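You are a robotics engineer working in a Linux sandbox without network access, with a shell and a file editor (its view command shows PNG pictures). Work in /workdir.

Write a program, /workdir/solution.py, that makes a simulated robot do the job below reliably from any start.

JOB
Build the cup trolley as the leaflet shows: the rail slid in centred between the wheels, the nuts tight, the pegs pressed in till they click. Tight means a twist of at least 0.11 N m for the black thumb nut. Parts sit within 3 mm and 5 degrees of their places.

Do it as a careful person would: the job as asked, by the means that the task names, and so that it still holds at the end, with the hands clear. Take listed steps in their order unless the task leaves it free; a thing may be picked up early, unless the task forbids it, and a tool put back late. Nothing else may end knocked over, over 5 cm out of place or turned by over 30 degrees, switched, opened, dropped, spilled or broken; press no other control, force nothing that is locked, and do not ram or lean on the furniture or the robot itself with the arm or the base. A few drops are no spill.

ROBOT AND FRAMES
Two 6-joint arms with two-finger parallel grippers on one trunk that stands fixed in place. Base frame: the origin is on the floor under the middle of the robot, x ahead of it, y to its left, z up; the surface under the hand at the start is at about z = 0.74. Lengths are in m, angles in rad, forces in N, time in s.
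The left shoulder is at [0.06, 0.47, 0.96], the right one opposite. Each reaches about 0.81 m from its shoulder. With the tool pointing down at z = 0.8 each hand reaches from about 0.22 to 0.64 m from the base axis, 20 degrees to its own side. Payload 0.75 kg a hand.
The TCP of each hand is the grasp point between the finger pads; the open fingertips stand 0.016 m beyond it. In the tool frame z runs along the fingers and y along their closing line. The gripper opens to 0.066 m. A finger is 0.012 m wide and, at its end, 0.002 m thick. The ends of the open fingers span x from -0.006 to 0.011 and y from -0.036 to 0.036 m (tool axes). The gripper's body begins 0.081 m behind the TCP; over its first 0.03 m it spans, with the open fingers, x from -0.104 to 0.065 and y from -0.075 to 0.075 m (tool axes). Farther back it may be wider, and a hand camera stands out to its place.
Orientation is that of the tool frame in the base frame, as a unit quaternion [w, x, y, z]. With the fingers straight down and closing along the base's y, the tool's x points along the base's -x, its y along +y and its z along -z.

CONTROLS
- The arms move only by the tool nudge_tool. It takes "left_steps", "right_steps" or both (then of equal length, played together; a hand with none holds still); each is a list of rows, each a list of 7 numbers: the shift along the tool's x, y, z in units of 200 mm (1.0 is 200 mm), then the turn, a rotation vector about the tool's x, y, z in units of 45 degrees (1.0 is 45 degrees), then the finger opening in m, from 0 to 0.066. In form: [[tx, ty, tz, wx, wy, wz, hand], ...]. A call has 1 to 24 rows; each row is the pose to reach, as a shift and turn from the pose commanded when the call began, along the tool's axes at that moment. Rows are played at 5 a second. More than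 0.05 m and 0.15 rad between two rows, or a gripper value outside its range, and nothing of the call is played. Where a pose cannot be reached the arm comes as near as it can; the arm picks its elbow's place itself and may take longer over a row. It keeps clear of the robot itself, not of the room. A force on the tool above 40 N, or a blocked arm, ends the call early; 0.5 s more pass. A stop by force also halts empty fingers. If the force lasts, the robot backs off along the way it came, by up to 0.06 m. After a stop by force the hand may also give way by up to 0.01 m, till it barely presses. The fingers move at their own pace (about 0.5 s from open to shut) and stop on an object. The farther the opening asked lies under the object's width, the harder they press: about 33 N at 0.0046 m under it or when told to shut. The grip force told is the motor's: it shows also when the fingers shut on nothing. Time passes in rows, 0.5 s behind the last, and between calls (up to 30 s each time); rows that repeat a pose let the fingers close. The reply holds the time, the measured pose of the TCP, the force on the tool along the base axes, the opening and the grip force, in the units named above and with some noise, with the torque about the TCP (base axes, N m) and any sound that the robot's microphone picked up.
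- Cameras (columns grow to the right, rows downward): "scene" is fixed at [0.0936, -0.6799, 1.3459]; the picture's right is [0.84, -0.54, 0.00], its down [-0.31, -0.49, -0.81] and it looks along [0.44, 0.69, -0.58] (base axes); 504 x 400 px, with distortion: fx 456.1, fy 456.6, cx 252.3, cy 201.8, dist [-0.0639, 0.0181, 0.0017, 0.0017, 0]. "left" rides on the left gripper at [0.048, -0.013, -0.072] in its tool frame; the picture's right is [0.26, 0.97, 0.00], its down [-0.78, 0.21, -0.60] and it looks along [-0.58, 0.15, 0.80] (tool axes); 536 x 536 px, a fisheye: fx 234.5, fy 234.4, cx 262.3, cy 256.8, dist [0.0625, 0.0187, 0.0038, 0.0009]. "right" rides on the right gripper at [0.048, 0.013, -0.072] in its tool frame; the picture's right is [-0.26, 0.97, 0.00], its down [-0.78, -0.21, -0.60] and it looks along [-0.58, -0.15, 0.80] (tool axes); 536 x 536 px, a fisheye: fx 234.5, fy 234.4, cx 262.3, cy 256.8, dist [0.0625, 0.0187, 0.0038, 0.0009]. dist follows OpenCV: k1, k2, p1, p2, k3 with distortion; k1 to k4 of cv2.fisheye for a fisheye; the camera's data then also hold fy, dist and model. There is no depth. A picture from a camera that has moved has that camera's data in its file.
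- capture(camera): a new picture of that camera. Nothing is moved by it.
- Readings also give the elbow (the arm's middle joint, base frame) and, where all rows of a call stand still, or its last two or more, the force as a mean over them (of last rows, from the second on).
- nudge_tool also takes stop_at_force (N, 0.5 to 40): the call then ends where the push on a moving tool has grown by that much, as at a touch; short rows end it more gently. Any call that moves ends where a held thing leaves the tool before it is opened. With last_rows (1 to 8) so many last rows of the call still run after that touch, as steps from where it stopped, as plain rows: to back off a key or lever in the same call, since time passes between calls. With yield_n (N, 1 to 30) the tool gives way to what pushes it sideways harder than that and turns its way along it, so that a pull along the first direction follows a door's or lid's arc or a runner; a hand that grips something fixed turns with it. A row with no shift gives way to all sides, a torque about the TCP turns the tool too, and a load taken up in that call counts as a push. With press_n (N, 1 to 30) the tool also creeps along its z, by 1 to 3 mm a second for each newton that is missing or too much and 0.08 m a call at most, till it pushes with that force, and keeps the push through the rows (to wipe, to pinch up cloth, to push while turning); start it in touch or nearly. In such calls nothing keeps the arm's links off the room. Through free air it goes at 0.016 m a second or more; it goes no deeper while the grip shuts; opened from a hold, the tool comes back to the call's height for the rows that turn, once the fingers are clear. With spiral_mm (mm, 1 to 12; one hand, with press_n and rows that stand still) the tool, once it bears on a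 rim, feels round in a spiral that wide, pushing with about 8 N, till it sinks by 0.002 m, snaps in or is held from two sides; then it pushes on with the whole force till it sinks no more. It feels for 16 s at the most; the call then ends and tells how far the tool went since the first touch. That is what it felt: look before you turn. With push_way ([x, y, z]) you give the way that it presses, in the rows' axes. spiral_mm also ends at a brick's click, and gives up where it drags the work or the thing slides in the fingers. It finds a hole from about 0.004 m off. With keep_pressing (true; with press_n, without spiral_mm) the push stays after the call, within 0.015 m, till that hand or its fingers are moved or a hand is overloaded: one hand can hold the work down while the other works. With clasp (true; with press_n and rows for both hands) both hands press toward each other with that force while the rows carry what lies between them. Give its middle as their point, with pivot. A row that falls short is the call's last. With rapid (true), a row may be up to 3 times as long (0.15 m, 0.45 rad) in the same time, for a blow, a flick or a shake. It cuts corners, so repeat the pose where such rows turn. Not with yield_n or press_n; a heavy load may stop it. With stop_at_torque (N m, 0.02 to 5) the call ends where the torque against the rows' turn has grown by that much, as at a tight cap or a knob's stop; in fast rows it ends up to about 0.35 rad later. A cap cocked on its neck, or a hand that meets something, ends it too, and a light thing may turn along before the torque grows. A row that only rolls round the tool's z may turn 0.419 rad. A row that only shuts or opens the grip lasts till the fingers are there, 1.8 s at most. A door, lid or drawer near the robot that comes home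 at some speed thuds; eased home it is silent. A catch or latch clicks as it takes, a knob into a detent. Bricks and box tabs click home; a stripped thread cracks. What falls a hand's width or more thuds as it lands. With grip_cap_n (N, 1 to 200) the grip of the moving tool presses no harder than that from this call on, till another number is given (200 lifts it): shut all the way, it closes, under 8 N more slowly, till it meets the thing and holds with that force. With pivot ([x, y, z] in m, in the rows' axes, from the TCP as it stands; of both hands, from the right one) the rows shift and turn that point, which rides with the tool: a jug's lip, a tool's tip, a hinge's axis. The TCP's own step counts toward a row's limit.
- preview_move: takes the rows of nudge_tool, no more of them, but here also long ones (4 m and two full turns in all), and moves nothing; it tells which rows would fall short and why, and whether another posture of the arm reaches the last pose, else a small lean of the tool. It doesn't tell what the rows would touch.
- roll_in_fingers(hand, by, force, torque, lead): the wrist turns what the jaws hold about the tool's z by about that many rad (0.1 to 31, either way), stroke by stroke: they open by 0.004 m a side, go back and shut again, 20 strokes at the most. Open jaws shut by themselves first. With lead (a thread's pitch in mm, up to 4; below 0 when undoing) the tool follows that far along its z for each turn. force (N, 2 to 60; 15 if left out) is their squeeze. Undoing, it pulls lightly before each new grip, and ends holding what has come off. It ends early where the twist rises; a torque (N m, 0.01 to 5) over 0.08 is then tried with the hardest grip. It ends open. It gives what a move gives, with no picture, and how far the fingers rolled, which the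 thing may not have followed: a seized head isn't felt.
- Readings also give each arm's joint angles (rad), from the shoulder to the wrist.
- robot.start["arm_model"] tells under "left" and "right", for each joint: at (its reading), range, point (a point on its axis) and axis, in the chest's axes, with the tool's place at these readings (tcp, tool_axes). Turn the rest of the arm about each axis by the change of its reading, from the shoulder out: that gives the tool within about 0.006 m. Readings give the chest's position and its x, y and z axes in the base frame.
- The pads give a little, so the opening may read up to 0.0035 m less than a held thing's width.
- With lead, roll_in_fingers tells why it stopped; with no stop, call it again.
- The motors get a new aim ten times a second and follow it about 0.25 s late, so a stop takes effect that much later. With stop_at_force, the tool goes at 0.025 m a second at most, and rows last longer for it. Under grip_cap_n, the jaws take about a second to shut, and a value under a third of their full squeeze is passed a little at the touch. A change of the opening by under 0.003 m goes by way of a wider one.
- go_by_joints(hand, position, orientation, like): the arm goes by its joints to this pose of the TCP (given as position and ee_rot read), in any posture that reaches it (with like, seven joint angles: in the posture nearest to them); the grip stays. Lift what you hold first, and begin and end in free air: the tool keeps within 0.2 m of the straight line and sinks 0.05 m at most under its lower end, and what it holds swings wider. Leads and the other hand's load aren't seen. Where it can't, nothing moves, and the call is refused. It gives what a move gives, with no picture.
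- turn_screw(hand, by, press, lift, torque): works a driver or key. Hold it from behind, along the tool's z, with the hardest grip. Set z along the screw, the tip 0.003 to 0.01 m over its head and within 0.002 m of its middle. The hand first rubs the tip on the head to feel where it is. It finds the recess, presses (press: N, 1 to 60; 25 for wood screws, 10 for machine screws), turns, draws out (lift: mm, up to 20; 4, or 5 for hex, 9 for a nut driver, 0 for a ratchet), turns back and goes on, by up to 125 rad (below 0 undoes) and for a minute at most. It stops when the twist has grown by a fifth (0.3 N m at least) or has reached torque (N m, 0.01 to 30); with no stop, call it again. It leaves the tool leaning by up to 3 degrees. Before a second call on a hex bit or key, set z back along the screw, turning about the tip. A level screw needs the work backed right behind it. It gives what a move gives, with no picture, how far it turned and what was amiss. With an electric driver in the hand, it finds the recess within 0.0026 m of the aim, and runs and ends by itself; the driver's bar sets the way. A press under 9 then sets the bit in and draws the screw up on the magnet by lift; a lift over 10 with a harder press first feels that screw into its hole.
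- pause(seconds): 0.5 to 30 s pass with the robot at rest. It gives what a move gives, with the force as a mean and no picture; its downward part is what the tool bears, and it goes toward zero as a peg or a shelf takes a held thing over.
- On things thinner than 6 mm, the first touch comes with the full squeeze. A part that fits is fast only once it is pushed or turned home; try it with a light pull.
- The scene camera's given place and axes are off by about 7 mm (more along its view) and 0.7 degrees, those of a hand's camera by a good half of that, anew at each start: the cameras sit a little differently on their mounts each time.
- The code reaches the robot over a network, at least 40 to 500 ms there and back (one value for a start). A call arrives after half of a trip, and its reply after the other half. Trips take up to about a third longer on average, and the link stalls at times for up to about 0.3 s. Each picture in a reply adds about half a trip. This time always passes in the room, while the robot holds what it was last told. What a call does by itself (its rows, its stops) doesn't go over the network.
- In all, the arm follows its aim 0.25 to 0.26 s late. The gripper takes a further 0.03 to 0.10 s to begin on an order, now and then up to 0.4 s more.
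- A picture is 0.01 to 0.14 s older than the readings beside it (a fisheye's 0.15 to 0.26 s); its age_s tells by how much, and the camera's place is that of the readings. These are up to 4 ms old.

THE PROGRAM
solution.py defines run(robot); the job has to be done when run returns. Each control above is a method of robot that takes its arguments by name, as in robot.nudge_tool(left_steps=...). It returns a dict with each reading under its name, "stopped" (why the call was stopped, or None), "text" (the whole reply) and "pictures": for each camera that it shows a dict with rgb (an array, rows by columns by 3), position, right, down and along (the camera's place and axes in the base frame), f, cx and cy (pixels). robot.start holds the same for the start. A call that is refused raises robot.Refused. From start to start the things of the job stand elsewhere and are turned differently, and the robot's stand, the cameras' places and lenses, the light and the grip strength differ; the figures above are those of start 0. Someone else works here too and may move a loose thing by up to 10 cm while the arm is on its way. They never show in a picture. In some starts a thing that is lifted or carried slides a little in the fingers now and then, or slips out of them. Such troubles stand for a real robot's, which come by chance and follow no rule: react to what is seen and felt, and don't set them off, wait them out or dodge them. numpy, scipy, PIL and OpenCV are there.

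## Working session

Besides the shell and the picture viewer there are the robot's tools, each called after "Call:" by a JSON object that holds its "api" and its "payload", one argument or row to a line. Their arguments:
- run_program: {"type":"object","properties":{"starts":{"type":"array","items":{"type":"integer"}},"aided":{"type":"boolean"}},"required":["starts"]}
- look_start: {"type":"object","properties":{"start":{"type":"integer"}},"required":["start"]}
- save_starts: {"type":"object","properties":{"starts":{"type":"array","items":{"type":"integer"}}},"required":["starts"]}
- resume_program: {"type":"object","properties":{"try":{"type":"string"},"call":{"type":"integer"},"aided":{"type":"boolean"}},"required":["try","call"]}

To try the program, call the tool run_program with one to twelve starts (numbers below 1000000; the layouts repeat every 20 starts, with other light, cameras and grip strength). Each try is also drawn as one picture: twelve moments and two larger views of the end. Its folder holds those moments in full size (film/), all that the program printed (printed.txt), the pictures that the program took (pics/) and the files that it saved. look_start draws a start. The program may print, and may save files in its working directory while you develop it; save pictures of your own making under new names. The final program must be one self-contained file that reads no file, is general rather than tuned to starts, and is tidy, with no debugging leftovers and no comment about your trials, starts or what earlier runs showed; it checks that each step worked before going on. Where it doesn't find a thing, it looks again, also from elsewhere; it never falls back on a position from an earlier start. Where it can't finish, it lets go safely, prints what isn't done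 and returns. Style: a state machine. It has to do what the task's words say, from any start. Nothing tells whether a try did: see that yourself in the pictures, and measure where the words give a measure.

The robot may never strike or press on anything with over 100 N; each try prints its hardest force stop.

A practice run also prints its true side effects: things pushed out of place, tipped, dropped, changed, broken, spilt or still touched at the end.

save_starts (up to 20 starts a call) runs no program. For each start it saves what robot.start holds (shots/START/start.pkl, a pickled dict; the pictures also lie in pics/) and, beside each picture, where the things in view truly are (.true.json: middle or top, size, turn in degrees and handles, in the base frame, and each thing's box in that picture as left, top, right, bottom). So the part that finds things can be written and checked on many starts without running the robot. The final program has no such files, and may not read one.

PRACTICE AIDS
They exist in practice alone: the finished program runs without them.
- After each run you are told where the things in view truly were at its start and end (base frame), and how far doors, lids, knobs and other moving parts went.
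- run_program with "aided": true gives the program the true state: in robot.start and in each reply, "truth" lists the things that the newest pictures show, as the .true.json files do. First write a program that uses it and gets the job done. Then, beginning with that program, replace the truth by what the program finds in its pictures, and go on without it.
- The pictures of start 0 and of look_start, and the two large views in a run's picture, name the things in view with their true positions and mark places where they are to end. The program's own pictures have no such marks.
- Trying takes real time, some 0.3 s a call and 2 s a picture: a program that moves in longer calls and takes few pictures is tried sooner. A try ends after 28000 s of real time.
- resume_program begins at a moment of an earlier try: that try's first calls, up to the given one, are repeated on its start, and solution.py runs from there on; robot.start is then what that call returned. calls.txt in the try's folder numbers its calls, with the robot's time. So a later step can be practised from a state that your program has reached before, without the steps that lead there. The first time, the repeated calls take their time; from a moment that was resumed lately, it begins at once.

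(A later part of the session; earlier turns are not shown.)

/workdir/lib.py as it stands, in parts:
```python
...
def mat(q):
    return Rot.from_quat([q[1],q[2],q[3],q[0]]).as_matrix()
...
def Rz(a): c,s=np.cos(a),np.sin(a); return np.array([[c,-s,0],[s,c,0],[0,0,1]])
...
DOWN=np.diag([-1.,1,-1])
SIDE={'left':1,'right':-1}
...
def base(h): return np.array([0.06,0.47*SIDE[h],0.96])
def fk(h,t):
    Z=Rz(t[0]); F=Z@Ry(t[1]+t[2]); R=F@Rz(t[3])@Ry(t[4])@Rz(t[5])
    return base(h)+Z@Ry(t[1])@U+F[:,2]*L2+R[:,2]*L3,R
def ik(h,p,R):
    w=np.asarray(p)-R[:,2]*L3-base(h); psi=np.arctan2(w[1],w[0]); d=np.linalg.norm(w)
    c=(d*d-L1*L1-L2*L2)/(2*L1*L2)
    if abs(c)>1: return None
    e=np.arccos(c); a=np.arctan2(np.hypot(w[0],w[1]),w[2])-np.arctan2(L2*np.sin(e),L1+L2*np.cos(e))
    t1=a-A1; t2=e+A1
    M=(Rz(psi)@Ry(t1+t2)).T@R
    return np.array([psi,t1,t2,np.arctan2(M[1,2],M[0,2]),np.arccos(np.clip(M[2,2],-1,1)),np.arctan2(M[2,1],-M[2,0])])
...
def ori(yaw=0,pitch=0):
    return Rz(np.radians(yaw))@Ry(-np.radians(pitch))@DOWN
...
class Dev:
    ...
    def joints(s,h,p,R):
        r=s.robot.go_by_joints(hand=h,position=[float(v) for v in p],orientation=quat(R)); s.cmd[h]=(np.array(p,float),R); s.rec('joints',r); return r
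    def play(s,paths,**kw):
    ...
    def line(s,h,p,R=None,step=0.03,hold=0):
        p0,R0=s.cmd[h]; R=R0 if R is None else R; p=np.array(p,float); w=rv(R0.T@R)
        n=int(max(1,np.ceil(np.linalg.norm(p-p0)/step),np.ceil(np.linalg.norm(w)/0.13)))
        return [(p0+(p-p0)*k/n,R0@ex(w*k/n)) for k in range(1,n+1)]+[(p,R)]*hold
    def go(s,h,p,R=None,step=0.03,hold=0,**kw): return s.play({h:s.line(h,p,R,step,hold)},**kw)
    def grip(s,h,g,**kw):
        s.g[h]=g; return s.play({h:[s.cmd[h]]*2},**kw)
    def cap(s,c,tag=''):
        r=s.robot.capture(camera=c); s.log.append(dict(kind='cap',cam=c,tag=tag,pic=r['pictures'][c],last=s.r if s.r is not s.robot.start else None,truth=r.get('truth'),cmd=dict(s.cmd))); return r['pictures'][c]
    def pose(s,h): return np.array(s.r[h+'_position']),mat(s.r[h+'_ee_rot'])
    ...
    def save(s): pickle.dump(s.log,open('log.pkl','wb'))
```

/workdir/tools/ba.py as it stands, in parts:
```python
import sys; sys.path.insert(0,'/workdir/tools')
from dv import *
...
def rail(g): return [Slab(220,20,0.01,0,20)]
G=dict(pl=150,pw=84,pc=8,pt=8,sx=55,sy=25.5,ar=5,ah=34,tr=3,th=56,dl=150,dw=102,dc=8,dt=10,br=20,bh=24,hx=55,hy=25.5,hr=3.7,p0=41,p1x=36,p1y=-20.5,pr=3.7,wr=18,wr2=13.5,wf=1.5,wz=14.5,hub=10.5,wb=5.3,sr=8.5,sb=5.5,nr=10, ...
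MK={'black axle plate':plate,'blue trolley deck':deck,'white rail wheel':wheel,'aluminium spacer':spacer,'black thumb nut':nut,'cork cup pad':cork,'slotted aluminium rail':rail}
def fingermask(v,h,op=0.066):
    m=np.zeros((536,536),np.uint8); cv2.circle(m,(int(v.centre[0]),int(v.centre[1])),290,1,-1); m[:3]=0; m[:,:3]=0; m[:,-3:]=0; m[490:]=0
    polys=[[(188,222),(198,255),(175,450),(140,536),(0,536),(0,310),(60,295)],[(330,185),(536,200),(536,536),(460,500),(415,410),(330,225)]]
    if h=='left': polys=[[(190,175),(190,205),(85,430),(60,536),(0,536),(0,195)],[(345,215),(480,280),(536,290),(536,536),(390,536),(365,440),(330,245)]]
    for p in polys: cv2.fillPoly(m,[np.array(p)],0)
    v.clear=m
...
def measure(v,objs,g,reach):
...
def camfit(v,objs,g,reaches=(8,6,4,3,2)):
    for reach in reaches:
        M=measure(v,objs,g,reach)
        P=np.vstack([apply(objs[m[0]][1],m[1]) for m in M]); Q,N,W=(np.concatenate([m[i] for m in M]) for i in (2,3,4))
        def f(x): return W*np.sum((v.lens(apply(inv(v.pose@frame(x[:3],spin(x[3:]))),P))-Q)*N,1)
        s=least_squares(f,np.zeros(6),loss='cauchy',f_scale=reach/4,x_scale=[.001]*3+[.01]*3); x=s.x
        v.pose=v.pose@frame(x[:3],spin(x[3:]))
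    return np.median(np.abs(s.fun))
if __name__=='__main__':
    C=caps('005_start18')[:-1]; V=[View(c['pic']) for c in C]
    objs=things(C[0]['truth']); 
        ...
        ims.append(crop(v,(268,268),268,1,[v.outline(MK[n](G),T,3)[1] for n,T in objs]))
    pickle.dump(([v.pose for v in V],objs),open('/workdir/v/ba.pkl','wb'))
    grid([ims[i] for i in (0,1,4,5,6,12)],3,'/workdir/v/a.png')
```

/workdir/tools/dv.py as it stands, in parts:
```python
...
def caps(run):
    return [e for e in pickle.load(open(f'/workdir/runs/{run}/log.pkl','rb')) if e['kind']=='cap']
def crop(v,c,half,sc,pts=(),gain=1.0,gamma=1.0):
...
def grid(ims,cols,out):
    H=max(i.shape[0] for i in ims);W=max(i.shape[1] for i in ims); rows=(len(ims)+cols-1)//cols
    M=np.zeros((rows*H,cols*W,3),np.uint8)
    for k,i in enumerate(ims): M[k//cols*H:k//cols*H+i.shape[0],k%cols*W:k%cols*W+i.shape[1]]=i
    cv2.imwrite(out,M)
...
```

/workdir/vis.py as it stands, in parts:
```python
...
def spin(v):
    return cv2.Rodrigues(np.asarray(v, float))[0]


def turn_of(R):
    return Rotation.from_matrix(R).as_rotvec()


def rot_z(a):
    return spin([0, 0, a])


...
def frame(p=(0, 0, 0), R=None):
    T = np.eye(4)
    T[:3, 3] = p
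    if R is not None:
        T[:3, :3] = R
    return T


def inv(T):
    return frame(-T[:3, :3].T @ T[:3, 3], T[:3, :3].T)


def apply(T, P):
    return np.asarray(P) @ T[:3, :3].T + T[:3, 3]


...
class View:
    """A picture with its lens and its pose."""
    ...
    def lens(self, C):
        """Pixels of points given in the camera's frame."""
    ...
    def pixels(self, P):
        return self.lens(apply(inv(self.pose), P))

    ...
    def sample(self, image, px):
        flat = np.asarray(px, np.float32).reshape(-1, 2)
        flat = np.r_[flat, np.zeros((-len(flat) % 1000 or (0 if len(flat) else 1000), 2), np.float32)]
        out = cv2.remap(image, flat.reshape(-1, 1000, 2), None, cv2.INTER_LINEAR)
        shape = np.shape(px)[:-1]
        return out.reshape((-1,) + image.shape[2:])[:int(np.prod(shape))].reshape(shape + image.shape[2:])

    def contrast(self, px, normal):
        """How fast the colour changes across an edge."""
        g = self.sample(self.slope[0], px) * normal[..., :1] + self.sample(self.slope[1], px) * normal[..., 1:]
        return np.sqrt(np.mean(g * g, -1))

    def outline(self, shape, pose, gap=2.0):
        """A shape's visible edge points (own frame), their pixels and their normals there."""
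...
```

View /workdir/v/a.png

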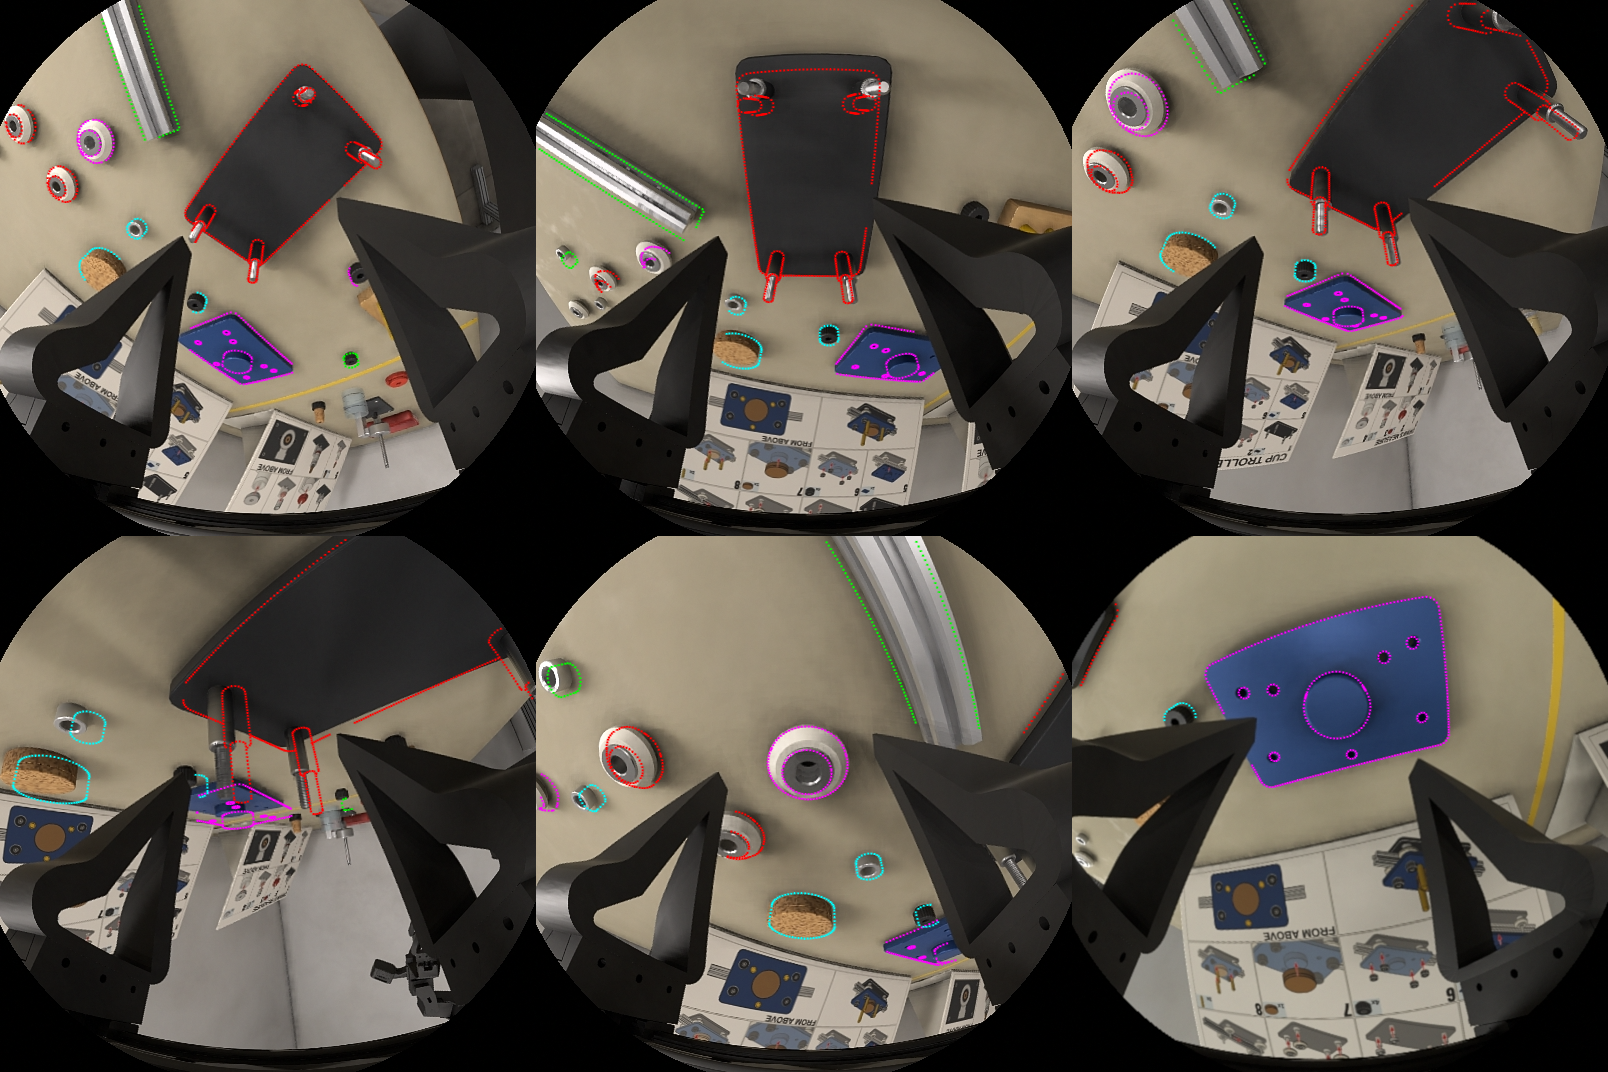

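```bash
cd /workdir; cat >> tools/ba.py <<'E'
E
cat > tools/ba2.py <<'E'
import sys; sys.path.insert(0,'/workdir/tools')
from ba import *
def score(v,objs,g):
    s=0
    for n,T in objs:
        if n.endswith('rail'): continue
        P,px,N=v.outline(MK[n](g),T,3)
        if len(P)>3: s+=np.sum(np.sqrt(v.contrast(px,N))-1.5)
    return s
def search(v,objs,g,init,rng,tries=10):
    O=[v.outline(MK[n](g),T,4)+(T,) for n,T in objs if not n.endswith('rail')]
    best=(-1e9,None)
    for k in range(tries):
        v.pose=frame(init[:3,3]+rng.normal(0,0.005,3)*(k>0),init[:3,:3])
        coarse2(v,objs,g); camfit(v,objs,g,(8,6,4,3,2)); s=score(v,objs,g)
        if s>best[0]: best=(s,v.pose.copy())
    v.pose=best[1]; return best[0]
def coarse2(v,objs,g):
    O=[v.outline(MK[n](g),T,5)+(T,) for n,T in objs if not n.endswith('rail')]
    P=np.vstack([apply(o[3],o[0]) for o in O]); N=np.vstack([o[2] for o in O])
    C=apply(inv(v.pose),P); a=np.arange(-4,4.1,0.8); W=np.array([(x,y,z) for x in a for y in a for z in (-2,0,2)])*DEG
    R=Rotation.from_rotvec(W).as_matrix(); px=v.lens(np.einsum('nj,kji->kni',C,R))
    sc=np.sum(np.sqrt(v.contrast(px,N[None]))*(v.sample(v.clear,px)>0),1); v.pose=v.pose@frame(R=R[np.argmax(sc)])
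def bundle(V,objs,g,keys,reach):
    # linearised: geometry sensitivities by nearest contour point
    from scipy.spatial import cKDTree
    nv,no,ng=len(V),len(objs),len(keys); A=[];b=[];Ws=[]
    for i,v in enumerate(V):
        for k,P,Q,N,W in measure(v,objs,g,reach):
            if len(P)<3: continue
            T=objs[k][1]; f=lambda pose,T: np.sum((v.lens(apply(inv(pose)@T,P))-Q)*N,1)
            r=f(v.pose,T); J=np.zeros((len(P),6*nv+3*no+ng))
            for j in range(6):
                x=np.zeros(6); x[j]=1e-5; J[:,6*i+j]=(f(v.pose@frame(x[:3],spin(x[3:])),T)-r)/1e-5
            for j in range(3):
                x=np.zeros(3); x[j]=1e-5; J[:,6*nv+3*k+j]=(f(v.pose,T@frame([x[0],x[1],0],rot_z(x[2])))-r)/1e-5
            px=v.pixels(apply(T,P))
            for j,key in enumerate(keys):
                if key not in USES[objs[k][0]]: continue
                g2=dict(g); g2[key]+=0.1
                _,p2,n2=v.outline(MK[objs[k][0]](g2),T,0.5)
                if len(p2)<3: continue
                dd,ii=cKDTree(np.c_[p2,2*n2]).query(np.c_[px,2*N])
                J[:,6*nv+3*no+j]=np.where(dd<1,np.sum((p2[ii]-px)*(n2[ii]+N)/2,1)/0.1,0)
            w=W/np.sqrt(1+(r/(reach/4))**2); A.append(J*w[:,None]); b.append(r*w)
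    A=np.vstack(A); b=np.concatenate(b)
    pr=np.r_[[1]*(6*nv),[1/0.0003,1/0.0003,1/0.01]*no,[1]*ng]
    x0=np.zeros(len(pr))
    for k in range(no): 
        D=inv(OBJ0[k])@objs[k][1]; x0[6*nv+3*k:6*nv+3*k+3]=[D[0,3],D[1,3],np.arctan2(D[1,0],D[0,0])]
    H=A.T@A+np.diag(pr**2); x=-np.linalg.solve(H,A.T@b+pr**2*x0); sd=np.sqrt(np.diag(np.linalg.inv(H)))*0.5
    for i,v in enumerate(V): v.pose=v.pose@frame(x[6*i:6*i+3],spin(x[6*i+3:6*i+6]))
    for k in range(no):
        y=x[6*nv+3*k:][:3]; objs[k]=(objs[k][0],objs[k][1]@frame([y[0],y[1],0],rot_z(y[2])))
    for j,key in enumerate(keys): g[key]+=np.clip(x[6*nv+3*no+j],-1.5,1.5)
    print('rms',np.sqrt(np.mean(b**2)).round(3),end=' ')
    return sd[6*nv+3*no:]
class Spy(dict):
    def __getitem__(s,k): s.used.add(k); return dict.__getitem__(s,k)
USES={}
for n,f in MK.items():
    s=Spy(G); s.used=set(); f(s); USES[n]=s.used
if __name__=='__main__':
    C=caps('005_start18')[:-1]; V=[View(c['pic']) for c in C]; _,objs=pickle.load(open('/workdir/v/ba.pkl','rb')); OBJ0=[o[1] for o in objs]
    rng=np.random.default_rng(0)
    for c,v in zip(C,V):
        fingermask(v,c['cam']); w,t={'right':([-2.5,-1,6],[0,-4,-8]),'left':([0.5,-3.3,-0.4],[2,-7,-9])}[c['cam']]
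        s=search(v,objs,G,frame(v.told[:3,3]+np.array(t)*MM,spin(np.array(w)*DEG)@v.told[:3,:3]),rng)
    use=[i for i in range(len(V)) if i not in (8,9,10)]
    keys=[k for k in G if k not in ('pl','th')]
    for reach in (4,4,3,3,2,2,2,2): sd=bundle([V[i] for i in use],objs,G,keys,reach)
    print({k:(round(G[k],2),round(s,2)) for k,s in zip(keys,sd.tolist())}.__repr__().replace('np.float64',''))
    for c,v in zip(C,V): print(c['tag'],np.round((v.pose[:3,3]-v.told[:3,3])*1e3,1),np.round(turn_of(v.pose[:3,:3]@v.told[:3,:3].T)/DEG,2))
    ims=[crop(v,(268,268),268,1,[v.outline(MK[n](G),T,3)[1] for n,T in objs]) for v in V]
    pickle.dump(([v.pose for v in V],objs,G),open('/workdir/v/ba2.pkl','wb'))
    grid([ims[i] for i in (1,4,5,6,7,14)],3,'/workdir/v/a.png')
E
time python3 tools/ba2.py
```

```text
rms 0.557 rms 0.508 rms 0.396 rms 0.386 rms 0.285 rms 0.282 rms 0.28 rms 0.278 {'pw': ((83.63), 0.05), 'pc': ((7.97), 0.15), 'pt': ((9.92), 0.06), 'sx': ((55.78), 0.03), 'sy': ((25.98), 0.02), 'ar': ((4.85), 0.03), 'ah': ((35.07), 0.1), 'tr': ((2.68), 0.02), 'dl': ((149.3), 0.14), 'dw': ((100.56), 0.11), 'dc': ((8.92), 0.16), 'dt': ((9.32), 0.08), 'br': ((19.54), 0.04), 'bh': ((22.45), 0.14), 'hx': ((55.77), 0.06), 'hy': ((25.65), 0.05), 'hr': ((3.42), 0.03), 'p0': ((40.57), 0.12), 'p1x': ((35.42), 0.06), 'p1y': ((-20.84), 0.07), 'pr': ((3.19), 0.04), 'wr': ((17.86), 0.03), 'wr2': ((11.85), 0.06), 'wf': ((1.63), 0.05), 'wz': ((13.69), 0.05), 'hub': ((10.62), 0.02), 'wb': ((6.18), 0.17), 'sr': ((8.16), 0.03), 'sb': ((5.54), 0.5), 'nr': ((9.45), 0.03), 'cr': ((27.84), 0.06), 'ch': ((16.34), 0.1)}
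plate [ 4.6 -2.5 -4.9] [-3.34 -1.18  6.1 ]
plate [ 1.  -3.9 -7.6] [-3.31 -1.49  6.29]
plate [ 6.  -1.6 -4.2] [-2.91 -1.05  6.26]
plate [ 5.3 -3.4 -2.5] [-2.69  0.03  6.08]
plate [ 4.8 -2.4 -6.6] [-3.95 -1.74  6.87]
stud [ 1.   3.8 -6.7] [-2.15 -2.32  8.37]
wheel [ 3.7 -3.5 -3.5] [-3.14  0.17  6.86]
wheel [ 6.  -1.5 -6. ] [-5.29 -2.56  5.68]
spacer [ 1.2 -2.7 -0.9] [-2.44  1.4   7.54]
spacer [0.  2.2 3.1] [-4.59  2.44  7.48]
railend [ 0.4  5.  -4.5] [ 0.02 -3.46  7.46]
cork [ 1.5 -1.7 -5.3] [-4.43 -1.15  6.1 ]
deck [  5.1  -6.  -10.3] [ 0.11 -2.6  -0.62]
deck [  3.7  -8.1 -10.5] [ 0.75 -2.98 -0.59]
deck [  2.6 -10.4  -4.4] [-0.1  -2.64 -1.68]
nut [ 3.2 -5.4 -8.8] [ 0.36 -2.79 -0.97]
pegs [  1.5  -7.1 -10.5] [ 0.05 -3.17 -1.25]
real	0m41.526s
user	0m42.289s
sys	0m0.462s
```

View /workdir/v/a.png

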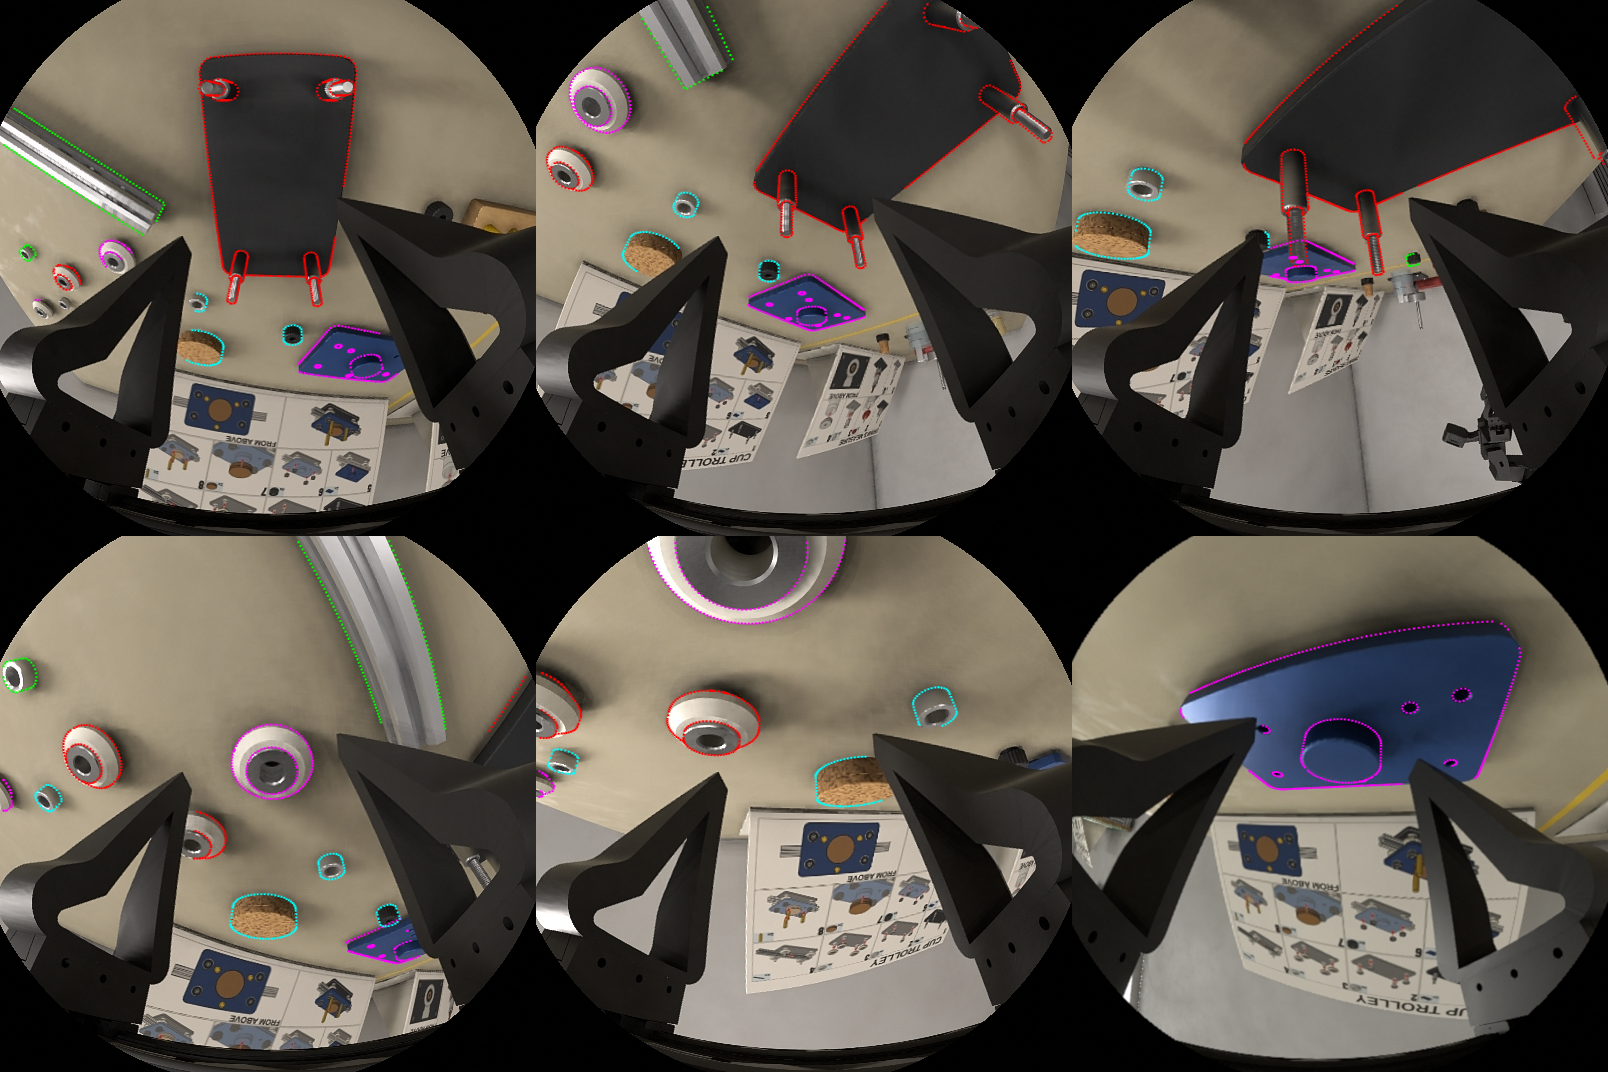

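```bash
cd /workdir; python3 - <<'E'
import re
s=open('tools/ba.py').read()
s=s.replace("15.7)","16)").replace("8.7)","9)")
s=s.replace("G=dict(","G=dict(dict(").replace("cr=28,ch=17)","cr=28,ch=17),pt=10,sx=56,sy=26,ah=35,tr=2.8,hx=56,hy=26,wr2=12,wz=14,wb=5.7,dw=101)")
open('tools/ba.py','w').write(s)
s=open('tools/ba2.py').read()
s=s.replace("def bundle(V,objs,g,keys,reach):","def bundle(V,objs,g,keys,reach,intr=False):")
s=s.replace("            px=v.pixels(apply(T,P))\n","""            px=v.pixels(apply(T,P))
            u=px-v.centre; rr=np.sum(u*u,1)/v.focal[0]**2; un=np.sum(u*N,1)
            Ji=np.zeros((len(P),8)); o=4*(v.name=='left')
            if intr: Ji[:,o:o+4]=np.c_[un/v.focal[0],N[:,0],N[:,1],un*rr*0.01]
            AI.append(Ji*(W/np.sqrt(1+(r/(reach/4))**2))[:,None])
""").replace("A=[];b=[];Ws=[]","A=[];b=[];AI=[]").replace("A=np.vstack(A);","A=np.c_[np.vstack(A),np.vstack(AI)];").replace("[1]*ng]","[1]*ng,[0.3]*8]")
s=s.replace("    print('rms'","""    for v in V:
        y=x[-8:][4*(v.name=='left'):][:4]; v.focal=v.focal+y[0]; v.centre=v.centre+y[1:3]; v.dist[0]+=0.01*y[3]
    print('rms'""")
s=s.replace("fingermask(v,c['cam']);","fingermask(v,c['cam']); v.name=c['cam'];")
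s=s.replace("        s=search(v","        v.pose=PO[len(Z)]; Z.append(0)\n        if 0: s=search(v").replace("rng=np.random.default_rng(0)","rng=np.random.default_rng(0); PO=pickle.load(open('/workdir/v/ba2.pkl','rb'))[0]; Z=[]")
s=s.replace("for reach in (4,4,3,3,2,2,2,2): sd=bundle([V[i] for i in use],objs,G,keys,reach)","""for reach in (6,6,6,5,4,4,3,3,2,2,2,2): sd=bundle([V[i] for i in use],objs,G,keys if reach<4 else [],reach,True)
    for i in (0,13): print(V[i].focal,V[i].centre,V[i].dist,[C[i]['pic'][k] for k in ('f','fy','cx','cy','dist')])
    print([(n[:9],np.round((T[:2,3]-T0[:2,3])*1e3,1).tolist()) for (n,T),T0 in zip(objs,OBJ0)])""")
s=s.replace("/v/ba2.pkl','wb'","/v/ba3.pkl','wb'")
open('tools/ba2.py','w').write(s)
E
time python3 tools/ba2.py
```

```text
rms 0.808 rms 0.719 rms 0.711 rms 0.611 rms 0.512 rms 0.507 rms 0.405 rms 0.38 rms 0.281 rms 0.278 rms 0.277 rms 0.275 [235.32942052 235.22942052] [261.13994489 257.51747307] [0.06245468 0.0187     0.0038     0.0009    ] [234.5, 234.4, 262.3, 256.8, array([0.0625, 0.0187, 0.0038, 0.0009])]
[232.00107352 231.90107352] [256.5705586  256.70852794] [0.06483614 0.0187     0.0038     0.0009    ] [234.5, 234.4, 262.3, 256.8, array([0.0625, 0.0187, 0.0038, 0.0009])]
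[('black axl', [0.1, 0.4]), ('aluminium', [0.0, 0.0]), ('white rai', [-0.2, -0.1]), ('aluminium', [0.1, 0.1]), ('white rai', [0.6, -0.2]), ('aluminium', [-0.0, 0.2]), ('white rai', [0.0, -0.0]), ('aluminium', [-0.3, -0.6]), ('white rai', [-0.3, -0.3]), ('slotted a', [0.0, 0.0]), ('blue trol', [0.4, 0.3]), ('cork cup ', [-0.5, 0.5]), ('black thu', [-0.0, 0.1]), ('black thu', [-0.2, -0.0]), ('black thu', [0.2, -0.1]), ('black thu', [0.2, -0.2])]
{'pw': ((83.53), 0.05), 'pc': ((7.97), 0.15), 'pt': ((10.6), 0.07), 'sx': ((56.07), 0.03), 'sy': ((25.94), 0.03), 'ar': ((4.86), 0.02), 'ah': ((36.18), 0.09), 'tr': ((2.73), 0.02), 'dl': ((149.16), 0.14), 'dw': ((100.32), 0.1), 'dc': ((9.01), 0.15), 'dt': ((9.5), 0.08), 'br': ((19.53), 0.04), 'bh': ((22.56), 0.13), 'hx': ((55.67), 0.06), 'hy': ((25.57), 0.05), 'hr': ((3.39), 0.03), 'p0': ((40.48), 0.11), 'p1x': ((35.36), 0.06), 'p1y': ((-20.76), 0.07), 'pr': ((3.18), 0.04), 'wr': ((17.9), 0.03), 'wr2': ((11.86), 0.06), 'wf': ((1.61), 0.05), 'wz': ((13.71), 0.04), 'hub': ((10.65), 0.02), 'wb': ((5.77), 0.02), 'sr': ((8.16), 0.03), 'sb': ((5.24), 0.03), 'nr': ((9.47), 0.03), 'cr': ((27.84), 0.05), 'ch': ((16.48), 0.1)}
plate [ 4.5 -2.9 -3.7] [-3.33 -1.41  5.98]
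plate [ 0.8 -4.1 -6.4] [-3.45 -1.66  6.19]
plate [ 6.5 -1.7 -2.9] [-2.86 -1.13  6.19]
plate [ 5.2 -3.7 -1.4] [-2.65 -0.26  6.01]
plate [ 4.8 -3.  -5.7] [-3.88 -1.86  6.68]
stud [ 1.6  3.2 -5.7] [-2.07 -2.33  8.37]
wheel [ 3.4 -4.1 -3. ] [-3.09 -0.13  6.8 ]
wheel [ 5.8 -1.7 -5.7] [-5.35 -2.71  5.44]
spacer [ 1.2 -2.7 -0.9] [-2.44  1.4   7.54]
spacer [0.  2.2 3.1] [-4.59  2.44  7.48]
railend [ 0.4  5.  -4.5] [ 0.02 -3.46  7.46]
cork [ 1.4 -2.3 -4.8] [-4.35 -1.35  6.16]
deck [  5.4  -7.9 -11.6] [-0.43 -2.33 -1.07]
deck [  4.4  -9.  -11.4] [ 0.04 -2.48 -1.09]
deck [  3.5 -10.9  -4.5] [-0.68 -2.38 -2.73]
nut [ 4.3 -8.1 -9.6] [-0.12 -2.33 -1.56]
pegs [  2.1 -11.5 -10.1] [-0.01 -2.45 -1.81]
real	0m12.811s
user	0m14.030s
sys	0m0.252s
```

```bash
cd /workdir; python3 - <<'E'
import sys; sys.path.insert(0,'/workdir/tools')
from ba import *
C=caps('005_start18')[:-1]; V=[View(c['pic']) for c in C]; PO,objs,G=pickle.load(open('v/ba2.pkl','rb')); G['wb']=5.77;G['sb']=5.24
ims=[]
for c,v,p in zip(C,V,PO): fingermask(v,c['cam']); v.pose=p
O=lambda v:[v.outline(MK[n](G),T,3)[1] for n,T in objs]
for i,c,hf in ((1,(240,310),66),(1,(90,260),66),(1,(290,90),100),(0,(130,250),66),(0,(240,340),66),(5,(225,205),66)): ims.append(crop(V[i],c,hf,265/hf,O(V[i])))
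grid(ims,3,'v/a.png')
E
```

```text
(no output)
```

View /workdir/v/a.png

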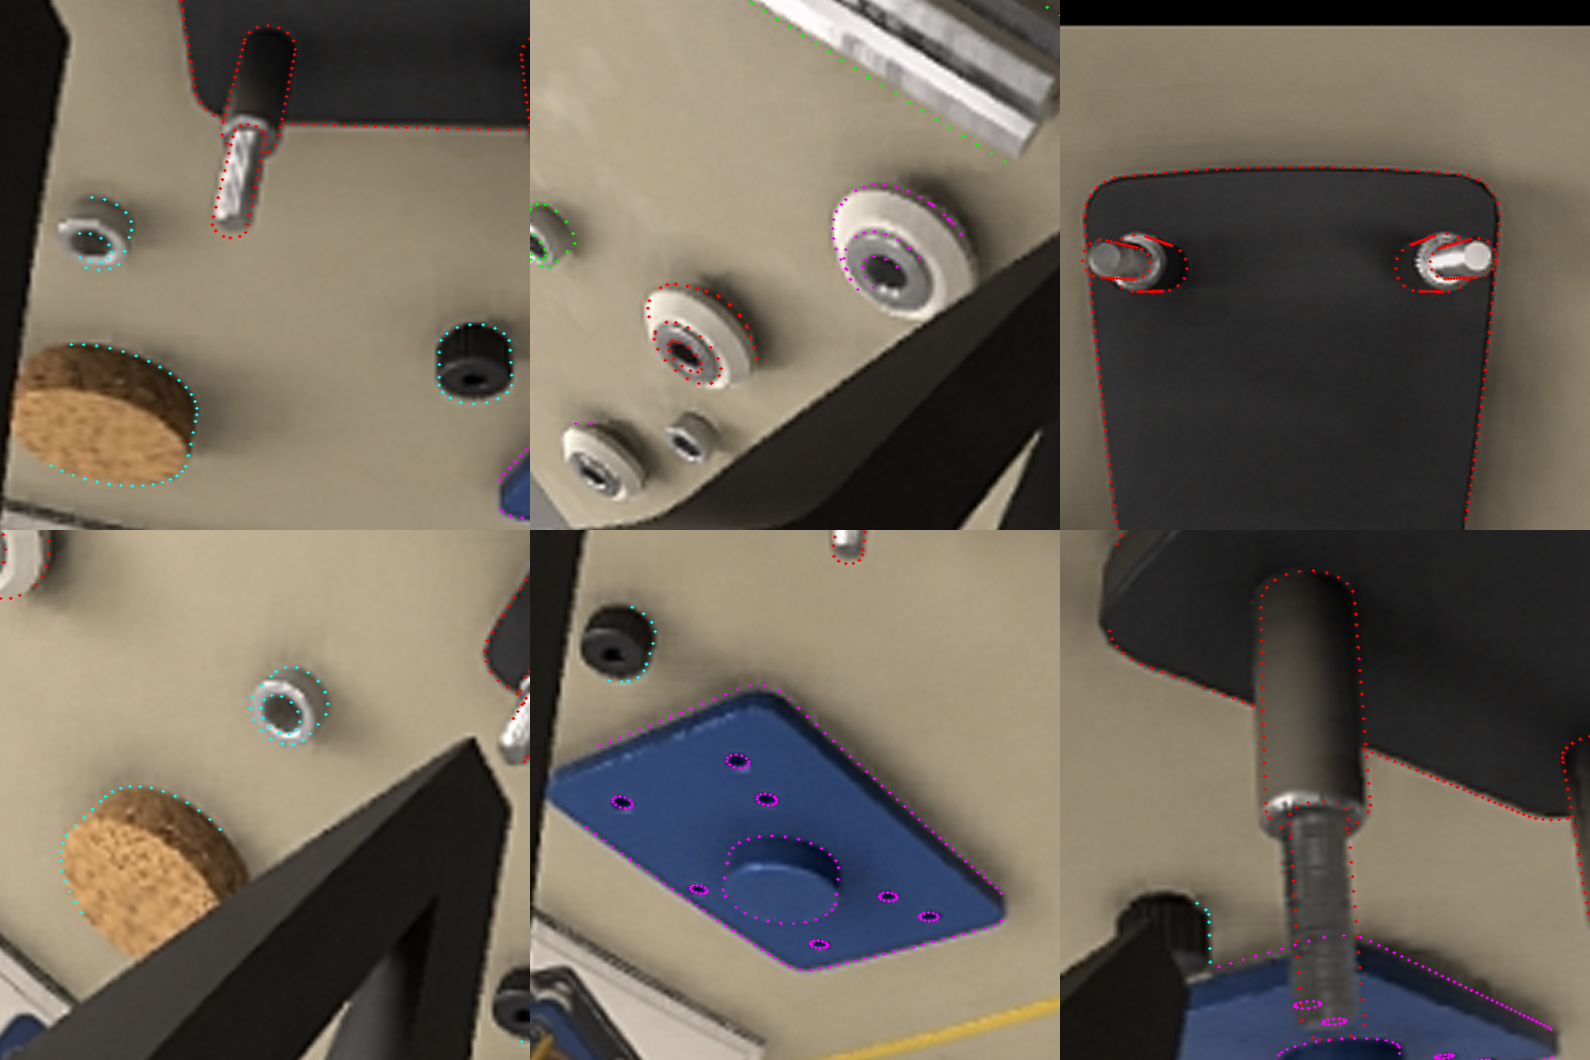

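```bash
cd /workdir; python3 - <<'E'
import sys; sys.path.insert(0,'/workdir/tools')
from dv import *
from scipy.optimize import least_squares
for s in range(0,20,2):
    st=pickle.load(open(f'shots/{s}/start.pkl','rb'))
    for h in ('left','right'):
        p=st['pictures'][h]; v=View(p); g=v.rgb.mean(2)
        pts=[]
        for a in np.radians(np.arange(0,360,1.0)):
            d=np.array([np.cos(a),np.sin(a)]); r=np.arange(270,340,0.25); px=v.centre+r[:,None]*d
            ok=(px>1).all(1)&(px<534).all(1)
            if ok.sum()<40: continue
            val=v.sample(g,px[ok]); 
            if val[-1]>6: continue
            k=np.argmin(np.diff(val)); 
            if val[max(k-10,0)]>40 and val[min(k+12,len(val)-1)]<8: pts.append(px[ok][k])
        pts=np.array(pts); f=least_squares(lambda x:np.linalg.norm(pts-x[:2],axis=1)-x[2],[262,256,300],loss='cauchy',f_scale=0.5)
        T=frame(st[h+'_position'],lib.mat(st[h+'_ee_rot'])); M=inv(T)@v.told
        print(s,h,p['f'],p['fy'],p['cx'],p['cy'],p['dist'],len(pts),f.x.round(1),np.median(abs(f.fun)).round(2),(M[:3,3]*1e3).round(1),turn_of(M[:3,:3]).round(3),p['age_s'])
    p=st['pictures']['scene']; print('   ',p['f'],p['cx'],p['cy'],p['dist'],p['rgb'].shape)
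E
```

```text
0 left 234.5 234.4 262.3 256.8 [0.0625 0.0187 0.0038 0.0009] 71 [262.4 256.8 293.4] 0.17 [ 48.6 -13.1 -72.9] [-0.542 -0.417  1.263] 0.239
0 right 234.5 234.4 262.3 256.8 [0.0625 0.0187 0.0038 0.0009] 95 [262.4 256.7 293.6] 0.19 [ 47.7  13.3 -72.2] [-0.445 -0.583  1.757] 0.219
    456.1 252.3 201.8 [-0.0639  0.0181  0.0017  0.0017  0.    ] (400, 504, 3)
2 left 234.5 234.4 262.3 256.8 [0.0625 0.0187 0.0038 0.0009] 36 [262.4 256.8 293.6] 0.2 [ 48.5 -13.3 -72.5] [-0.545 -0.418  1.263] 0.226
2 right 234.5 234.4 262.3 256.8 [0.0625 0.0187 0.0038 0.0009] 78 [262.4 257.  293.6] 0.16 [ 47.9  12.9 -71.9] [-0.451 -0.582  1.76 ] 0.218
    446.6 252.3 201.8 [-0.0639  0.0181  0.0017  0.0017  0.    ] (400, 504, 3)
4 left 234.5 234.4 262.3 256.8 [0.0625 0.0187 0.0038 0.0009] 54 [261. 257. 293.] 0.3 [ 48.1 -12.8 -72.6] [-0.544 -0.419  1.263] 0.251
4 right 234.5 234.4 262.3 256.8 [0.0625 0.0187 0.0038 0.0009] 75 [262.4 257.1 293.7] 0.16 [ 48.7  12.6 -72. ] [-0.445 -0.583  1.759] 0.189
    469.1 252.3 201.8 [-0.0639  0.0181  0.0017  0.0017  0.    ] (400, 504, 3)
6 left 234.5 234.4 262.3 256.8 [0.0625 0.0187 0.0038 0.0009] 55 [262.7 256.4 293.5] 0.27 [ 48.2 -13.1 -72.8] [-0.544 -0.419  1.264] 0.249
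6 right 234.5 234.4 262.3 256.8 [0.0625 0.0187 0.0038 0.0009] 64 [262.4 257.1 293.8] 0.19 [ 48.3  13.2 -71.9] [-0.447 -0.582  1.758] 0.178
    476.6 252.3 201.8 [-0.0639  0.0181  0.0017  0.0017  0.    ] (400, 504, 3)
8 left 234.5 234.4 262.3 256.8 [0.0625 0.0187 0.0038 0.0009] 37 [262.3 256.9 293.6] 0.15 [ 48.3 -13.  -72.6] [-0.543 -0.421  1.265] 0.166
8 right 234.5 234.4 262.3 256.8 [0.0625 0.0187 0.0038 0.0009] 92 [262.4 256.9 293.8] 0.15 [ 46.4  12.4 -70.1] [-0.447 -0.585  1.758] 0.251
    466.6 252.3 201.8 [-0.0639  0.0181  0.0017  0.0017  0.    ] (400, 504, 3)
10 left 234.5 234.4 262.3 256.8 [0.0625 0.0187 0.0038 0.0009] 75 [262.2 257.  293.9] 0.15 [ 48.4 -12.7 -72.5] [-0.544 -0.418  1.262] 0.204
10 right 234.5 234.4 262.3 256.8 [0.0625 0.0187 0.0038 0.0009] 79 [262.4 256.8 293.5] 0.15 [ 48.   12.5 -72.2] [-0.447 -0.583  1.759] 0.209
    501.7 252.3 201.8 [-0.0639  0.0181  0.0017  0.0017  0.    ] (400, 504, 3)
12 left 234.5 234.4 262.3 256.8 [0.0625 0.0187 0.0038 0.0009] 34 [261.8 257.7 294.3] 0.24 [ 48.  -13.1 -72.4] [-0.544 -0.42   1.265] 0.187
12 right 234.5 234.4 262.3 256.8 [0.0625 0.0187 0.0038 0.0009] 109 [262.3 256.9 293.7] 0.15 [ 48.5  13.1 -72.3] [-0.446 -0.583  1.761] 0.175
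    454.2 252.3 201.8 [-0.0639  0.0181  0.0017  0.0017  0.    ] (400, 504, 3)
14 left 234.5 234.4 262.3 256.8 [0.0625 0.0187 0.0038 0.0009] 45 [262.7 256.1 293.2] 0.22 [ 48.4 -12.7 -72.9] [-0.544 -0.417  1.265] 0.234
14 right 234.5 234.4 262.3 256.8 [0.0625 0.0187 0.0038 0.0009] 80 [262.3 256.7 293.8] 0.16 [ 47.8  12.6 -72.3] [-0.448 -0.582  1.76 ] 0.189
    501.7 252.3 201.8 [-0.0639  0.0181  0.0017  0.0017  0.    ] (400, 504, 3)
16 left 234.5 234.4 262.3 256.8 [0.0625 0.0187 0.0038 0.0009] 83 [262.4 256.8 293.4] 0.14 [ 48.1 -13.  -72.5] [-0.545 -0.419  1.264] 0.181
16 right 234.5 234.4 262.3 256.8 [0.0625 0.0187 0.0038 0.0009] 68 [262.4 256.8 294. ] 0.18 [ 48.5  13.5 -72. ] [-0.448 -0.583  1.76 ] 0.238
    428.2 252.3 201.8 [-0.0639  0.0181  0.0017  0.0017  0.    ] (400, 504, 3)
18 left 234.5 234.4 262.3 256.8 [0.0625 0.0187 0.0038 0.0009] 87 [262.3 256.9 293.8] 0.16 [ 48.4 -12.9 -72.7] [-0.544 -0.418  1.266] 0.212
18 right 234.5 234.4 262.3 256.8 [0.0625 0.0187 0.0038 0.0009] 77 [262.4 256.9 293.4] 0.17 [ 47.6  12.4 -72.1] [-0.448 -0.581  1.762] 0.194
    452.4 252.3 201.8 [-0.0639  0.0181  0.0017  0.0017  0.    ] (400, 504, 3)
```

```bash
cd /workdir
cat > solution.py <<'E'
import sys; sys.path.insert(0,'/workdir')
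from lib import *
def aim(h,p,pitch,dyaw=0,twist=0):
    b=base(h); yaw=np.degrees(np.arctan2(p[1]-b[1],p[0]-b[0]))+dyaw
    return np.array(p),ori(yaw,pitch)@Rz(np.radians(twist))
def run(robot):
    d=Dev(robot); rng=np.random.default_rng(int(1e4*robot.start['left_position'][2]))
    for h in SIDE: d.joints(h,d.pose(h)[0],DOWN)
    park={h:aim(h,[0.30,0.40*SIDE[h],0.98],0) for h in SIDE}
    d.play({h:d.line(h,*park[h]) for h in SIDE}); d.cap('scene','scene')
    for h in ('right','left'):
        s=SIDE[h]
        def look(p,R,tag):
            t=ik(h,p,R)
            if t is None or t[2]<0.5: return False
            d.go(h,p,R,0.04,hold=2); d.cap(h,tag); return True
        look(*aim(h,[0.42,0.30*s,0.98],20),'survey')
        look(*aim(h,[0.56,0.26*s,0.98],25),'survey')
        look(*aim(h,[0.36,0.08*s,0.98],20),'survey')
        look(*aim(h,[0.50,0.06*s,0.96],35),'survey')
        n=0
        while n<8:
            p=[rng.uniform(0.30,0.54),s*rng.uniform(-0.05,0.3),rng.uniform(0.885,0.92)]
            n+=look(*aim(h,p,rng.uniform(0,35),rng.uniform(-25,25),rng.uniform(-60,60)),'cal')
        p,R=aim(h,[0.44,0.14*s,0.89],10); look(p,R,'play'); t=ik(h,p,R)
        for a in ([1,0,0,1,0,1],[-1,0,0,-1,0,-1],[0,-2,1,0,1,0],[0,0,-1,0,-1,0]):
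            d.play({h:[fk(h,t+np.array(a)*0.03*k) for k in (0.5,1,1,1)]}); d.cap(h,'play')
        if robot.start['left_position'][2]<1.02:
            look(*aim(h,[0.36,0.25*s,0.89],0),'f')
            for g in (0.04,0.02,0.0): d.grip(h,g); d.grip(h,g); d.cap(h,'f')
            d.g[h]=0.066
        d.go(h,*park[h])
    d.save()
E
```

```text
(no output)
```

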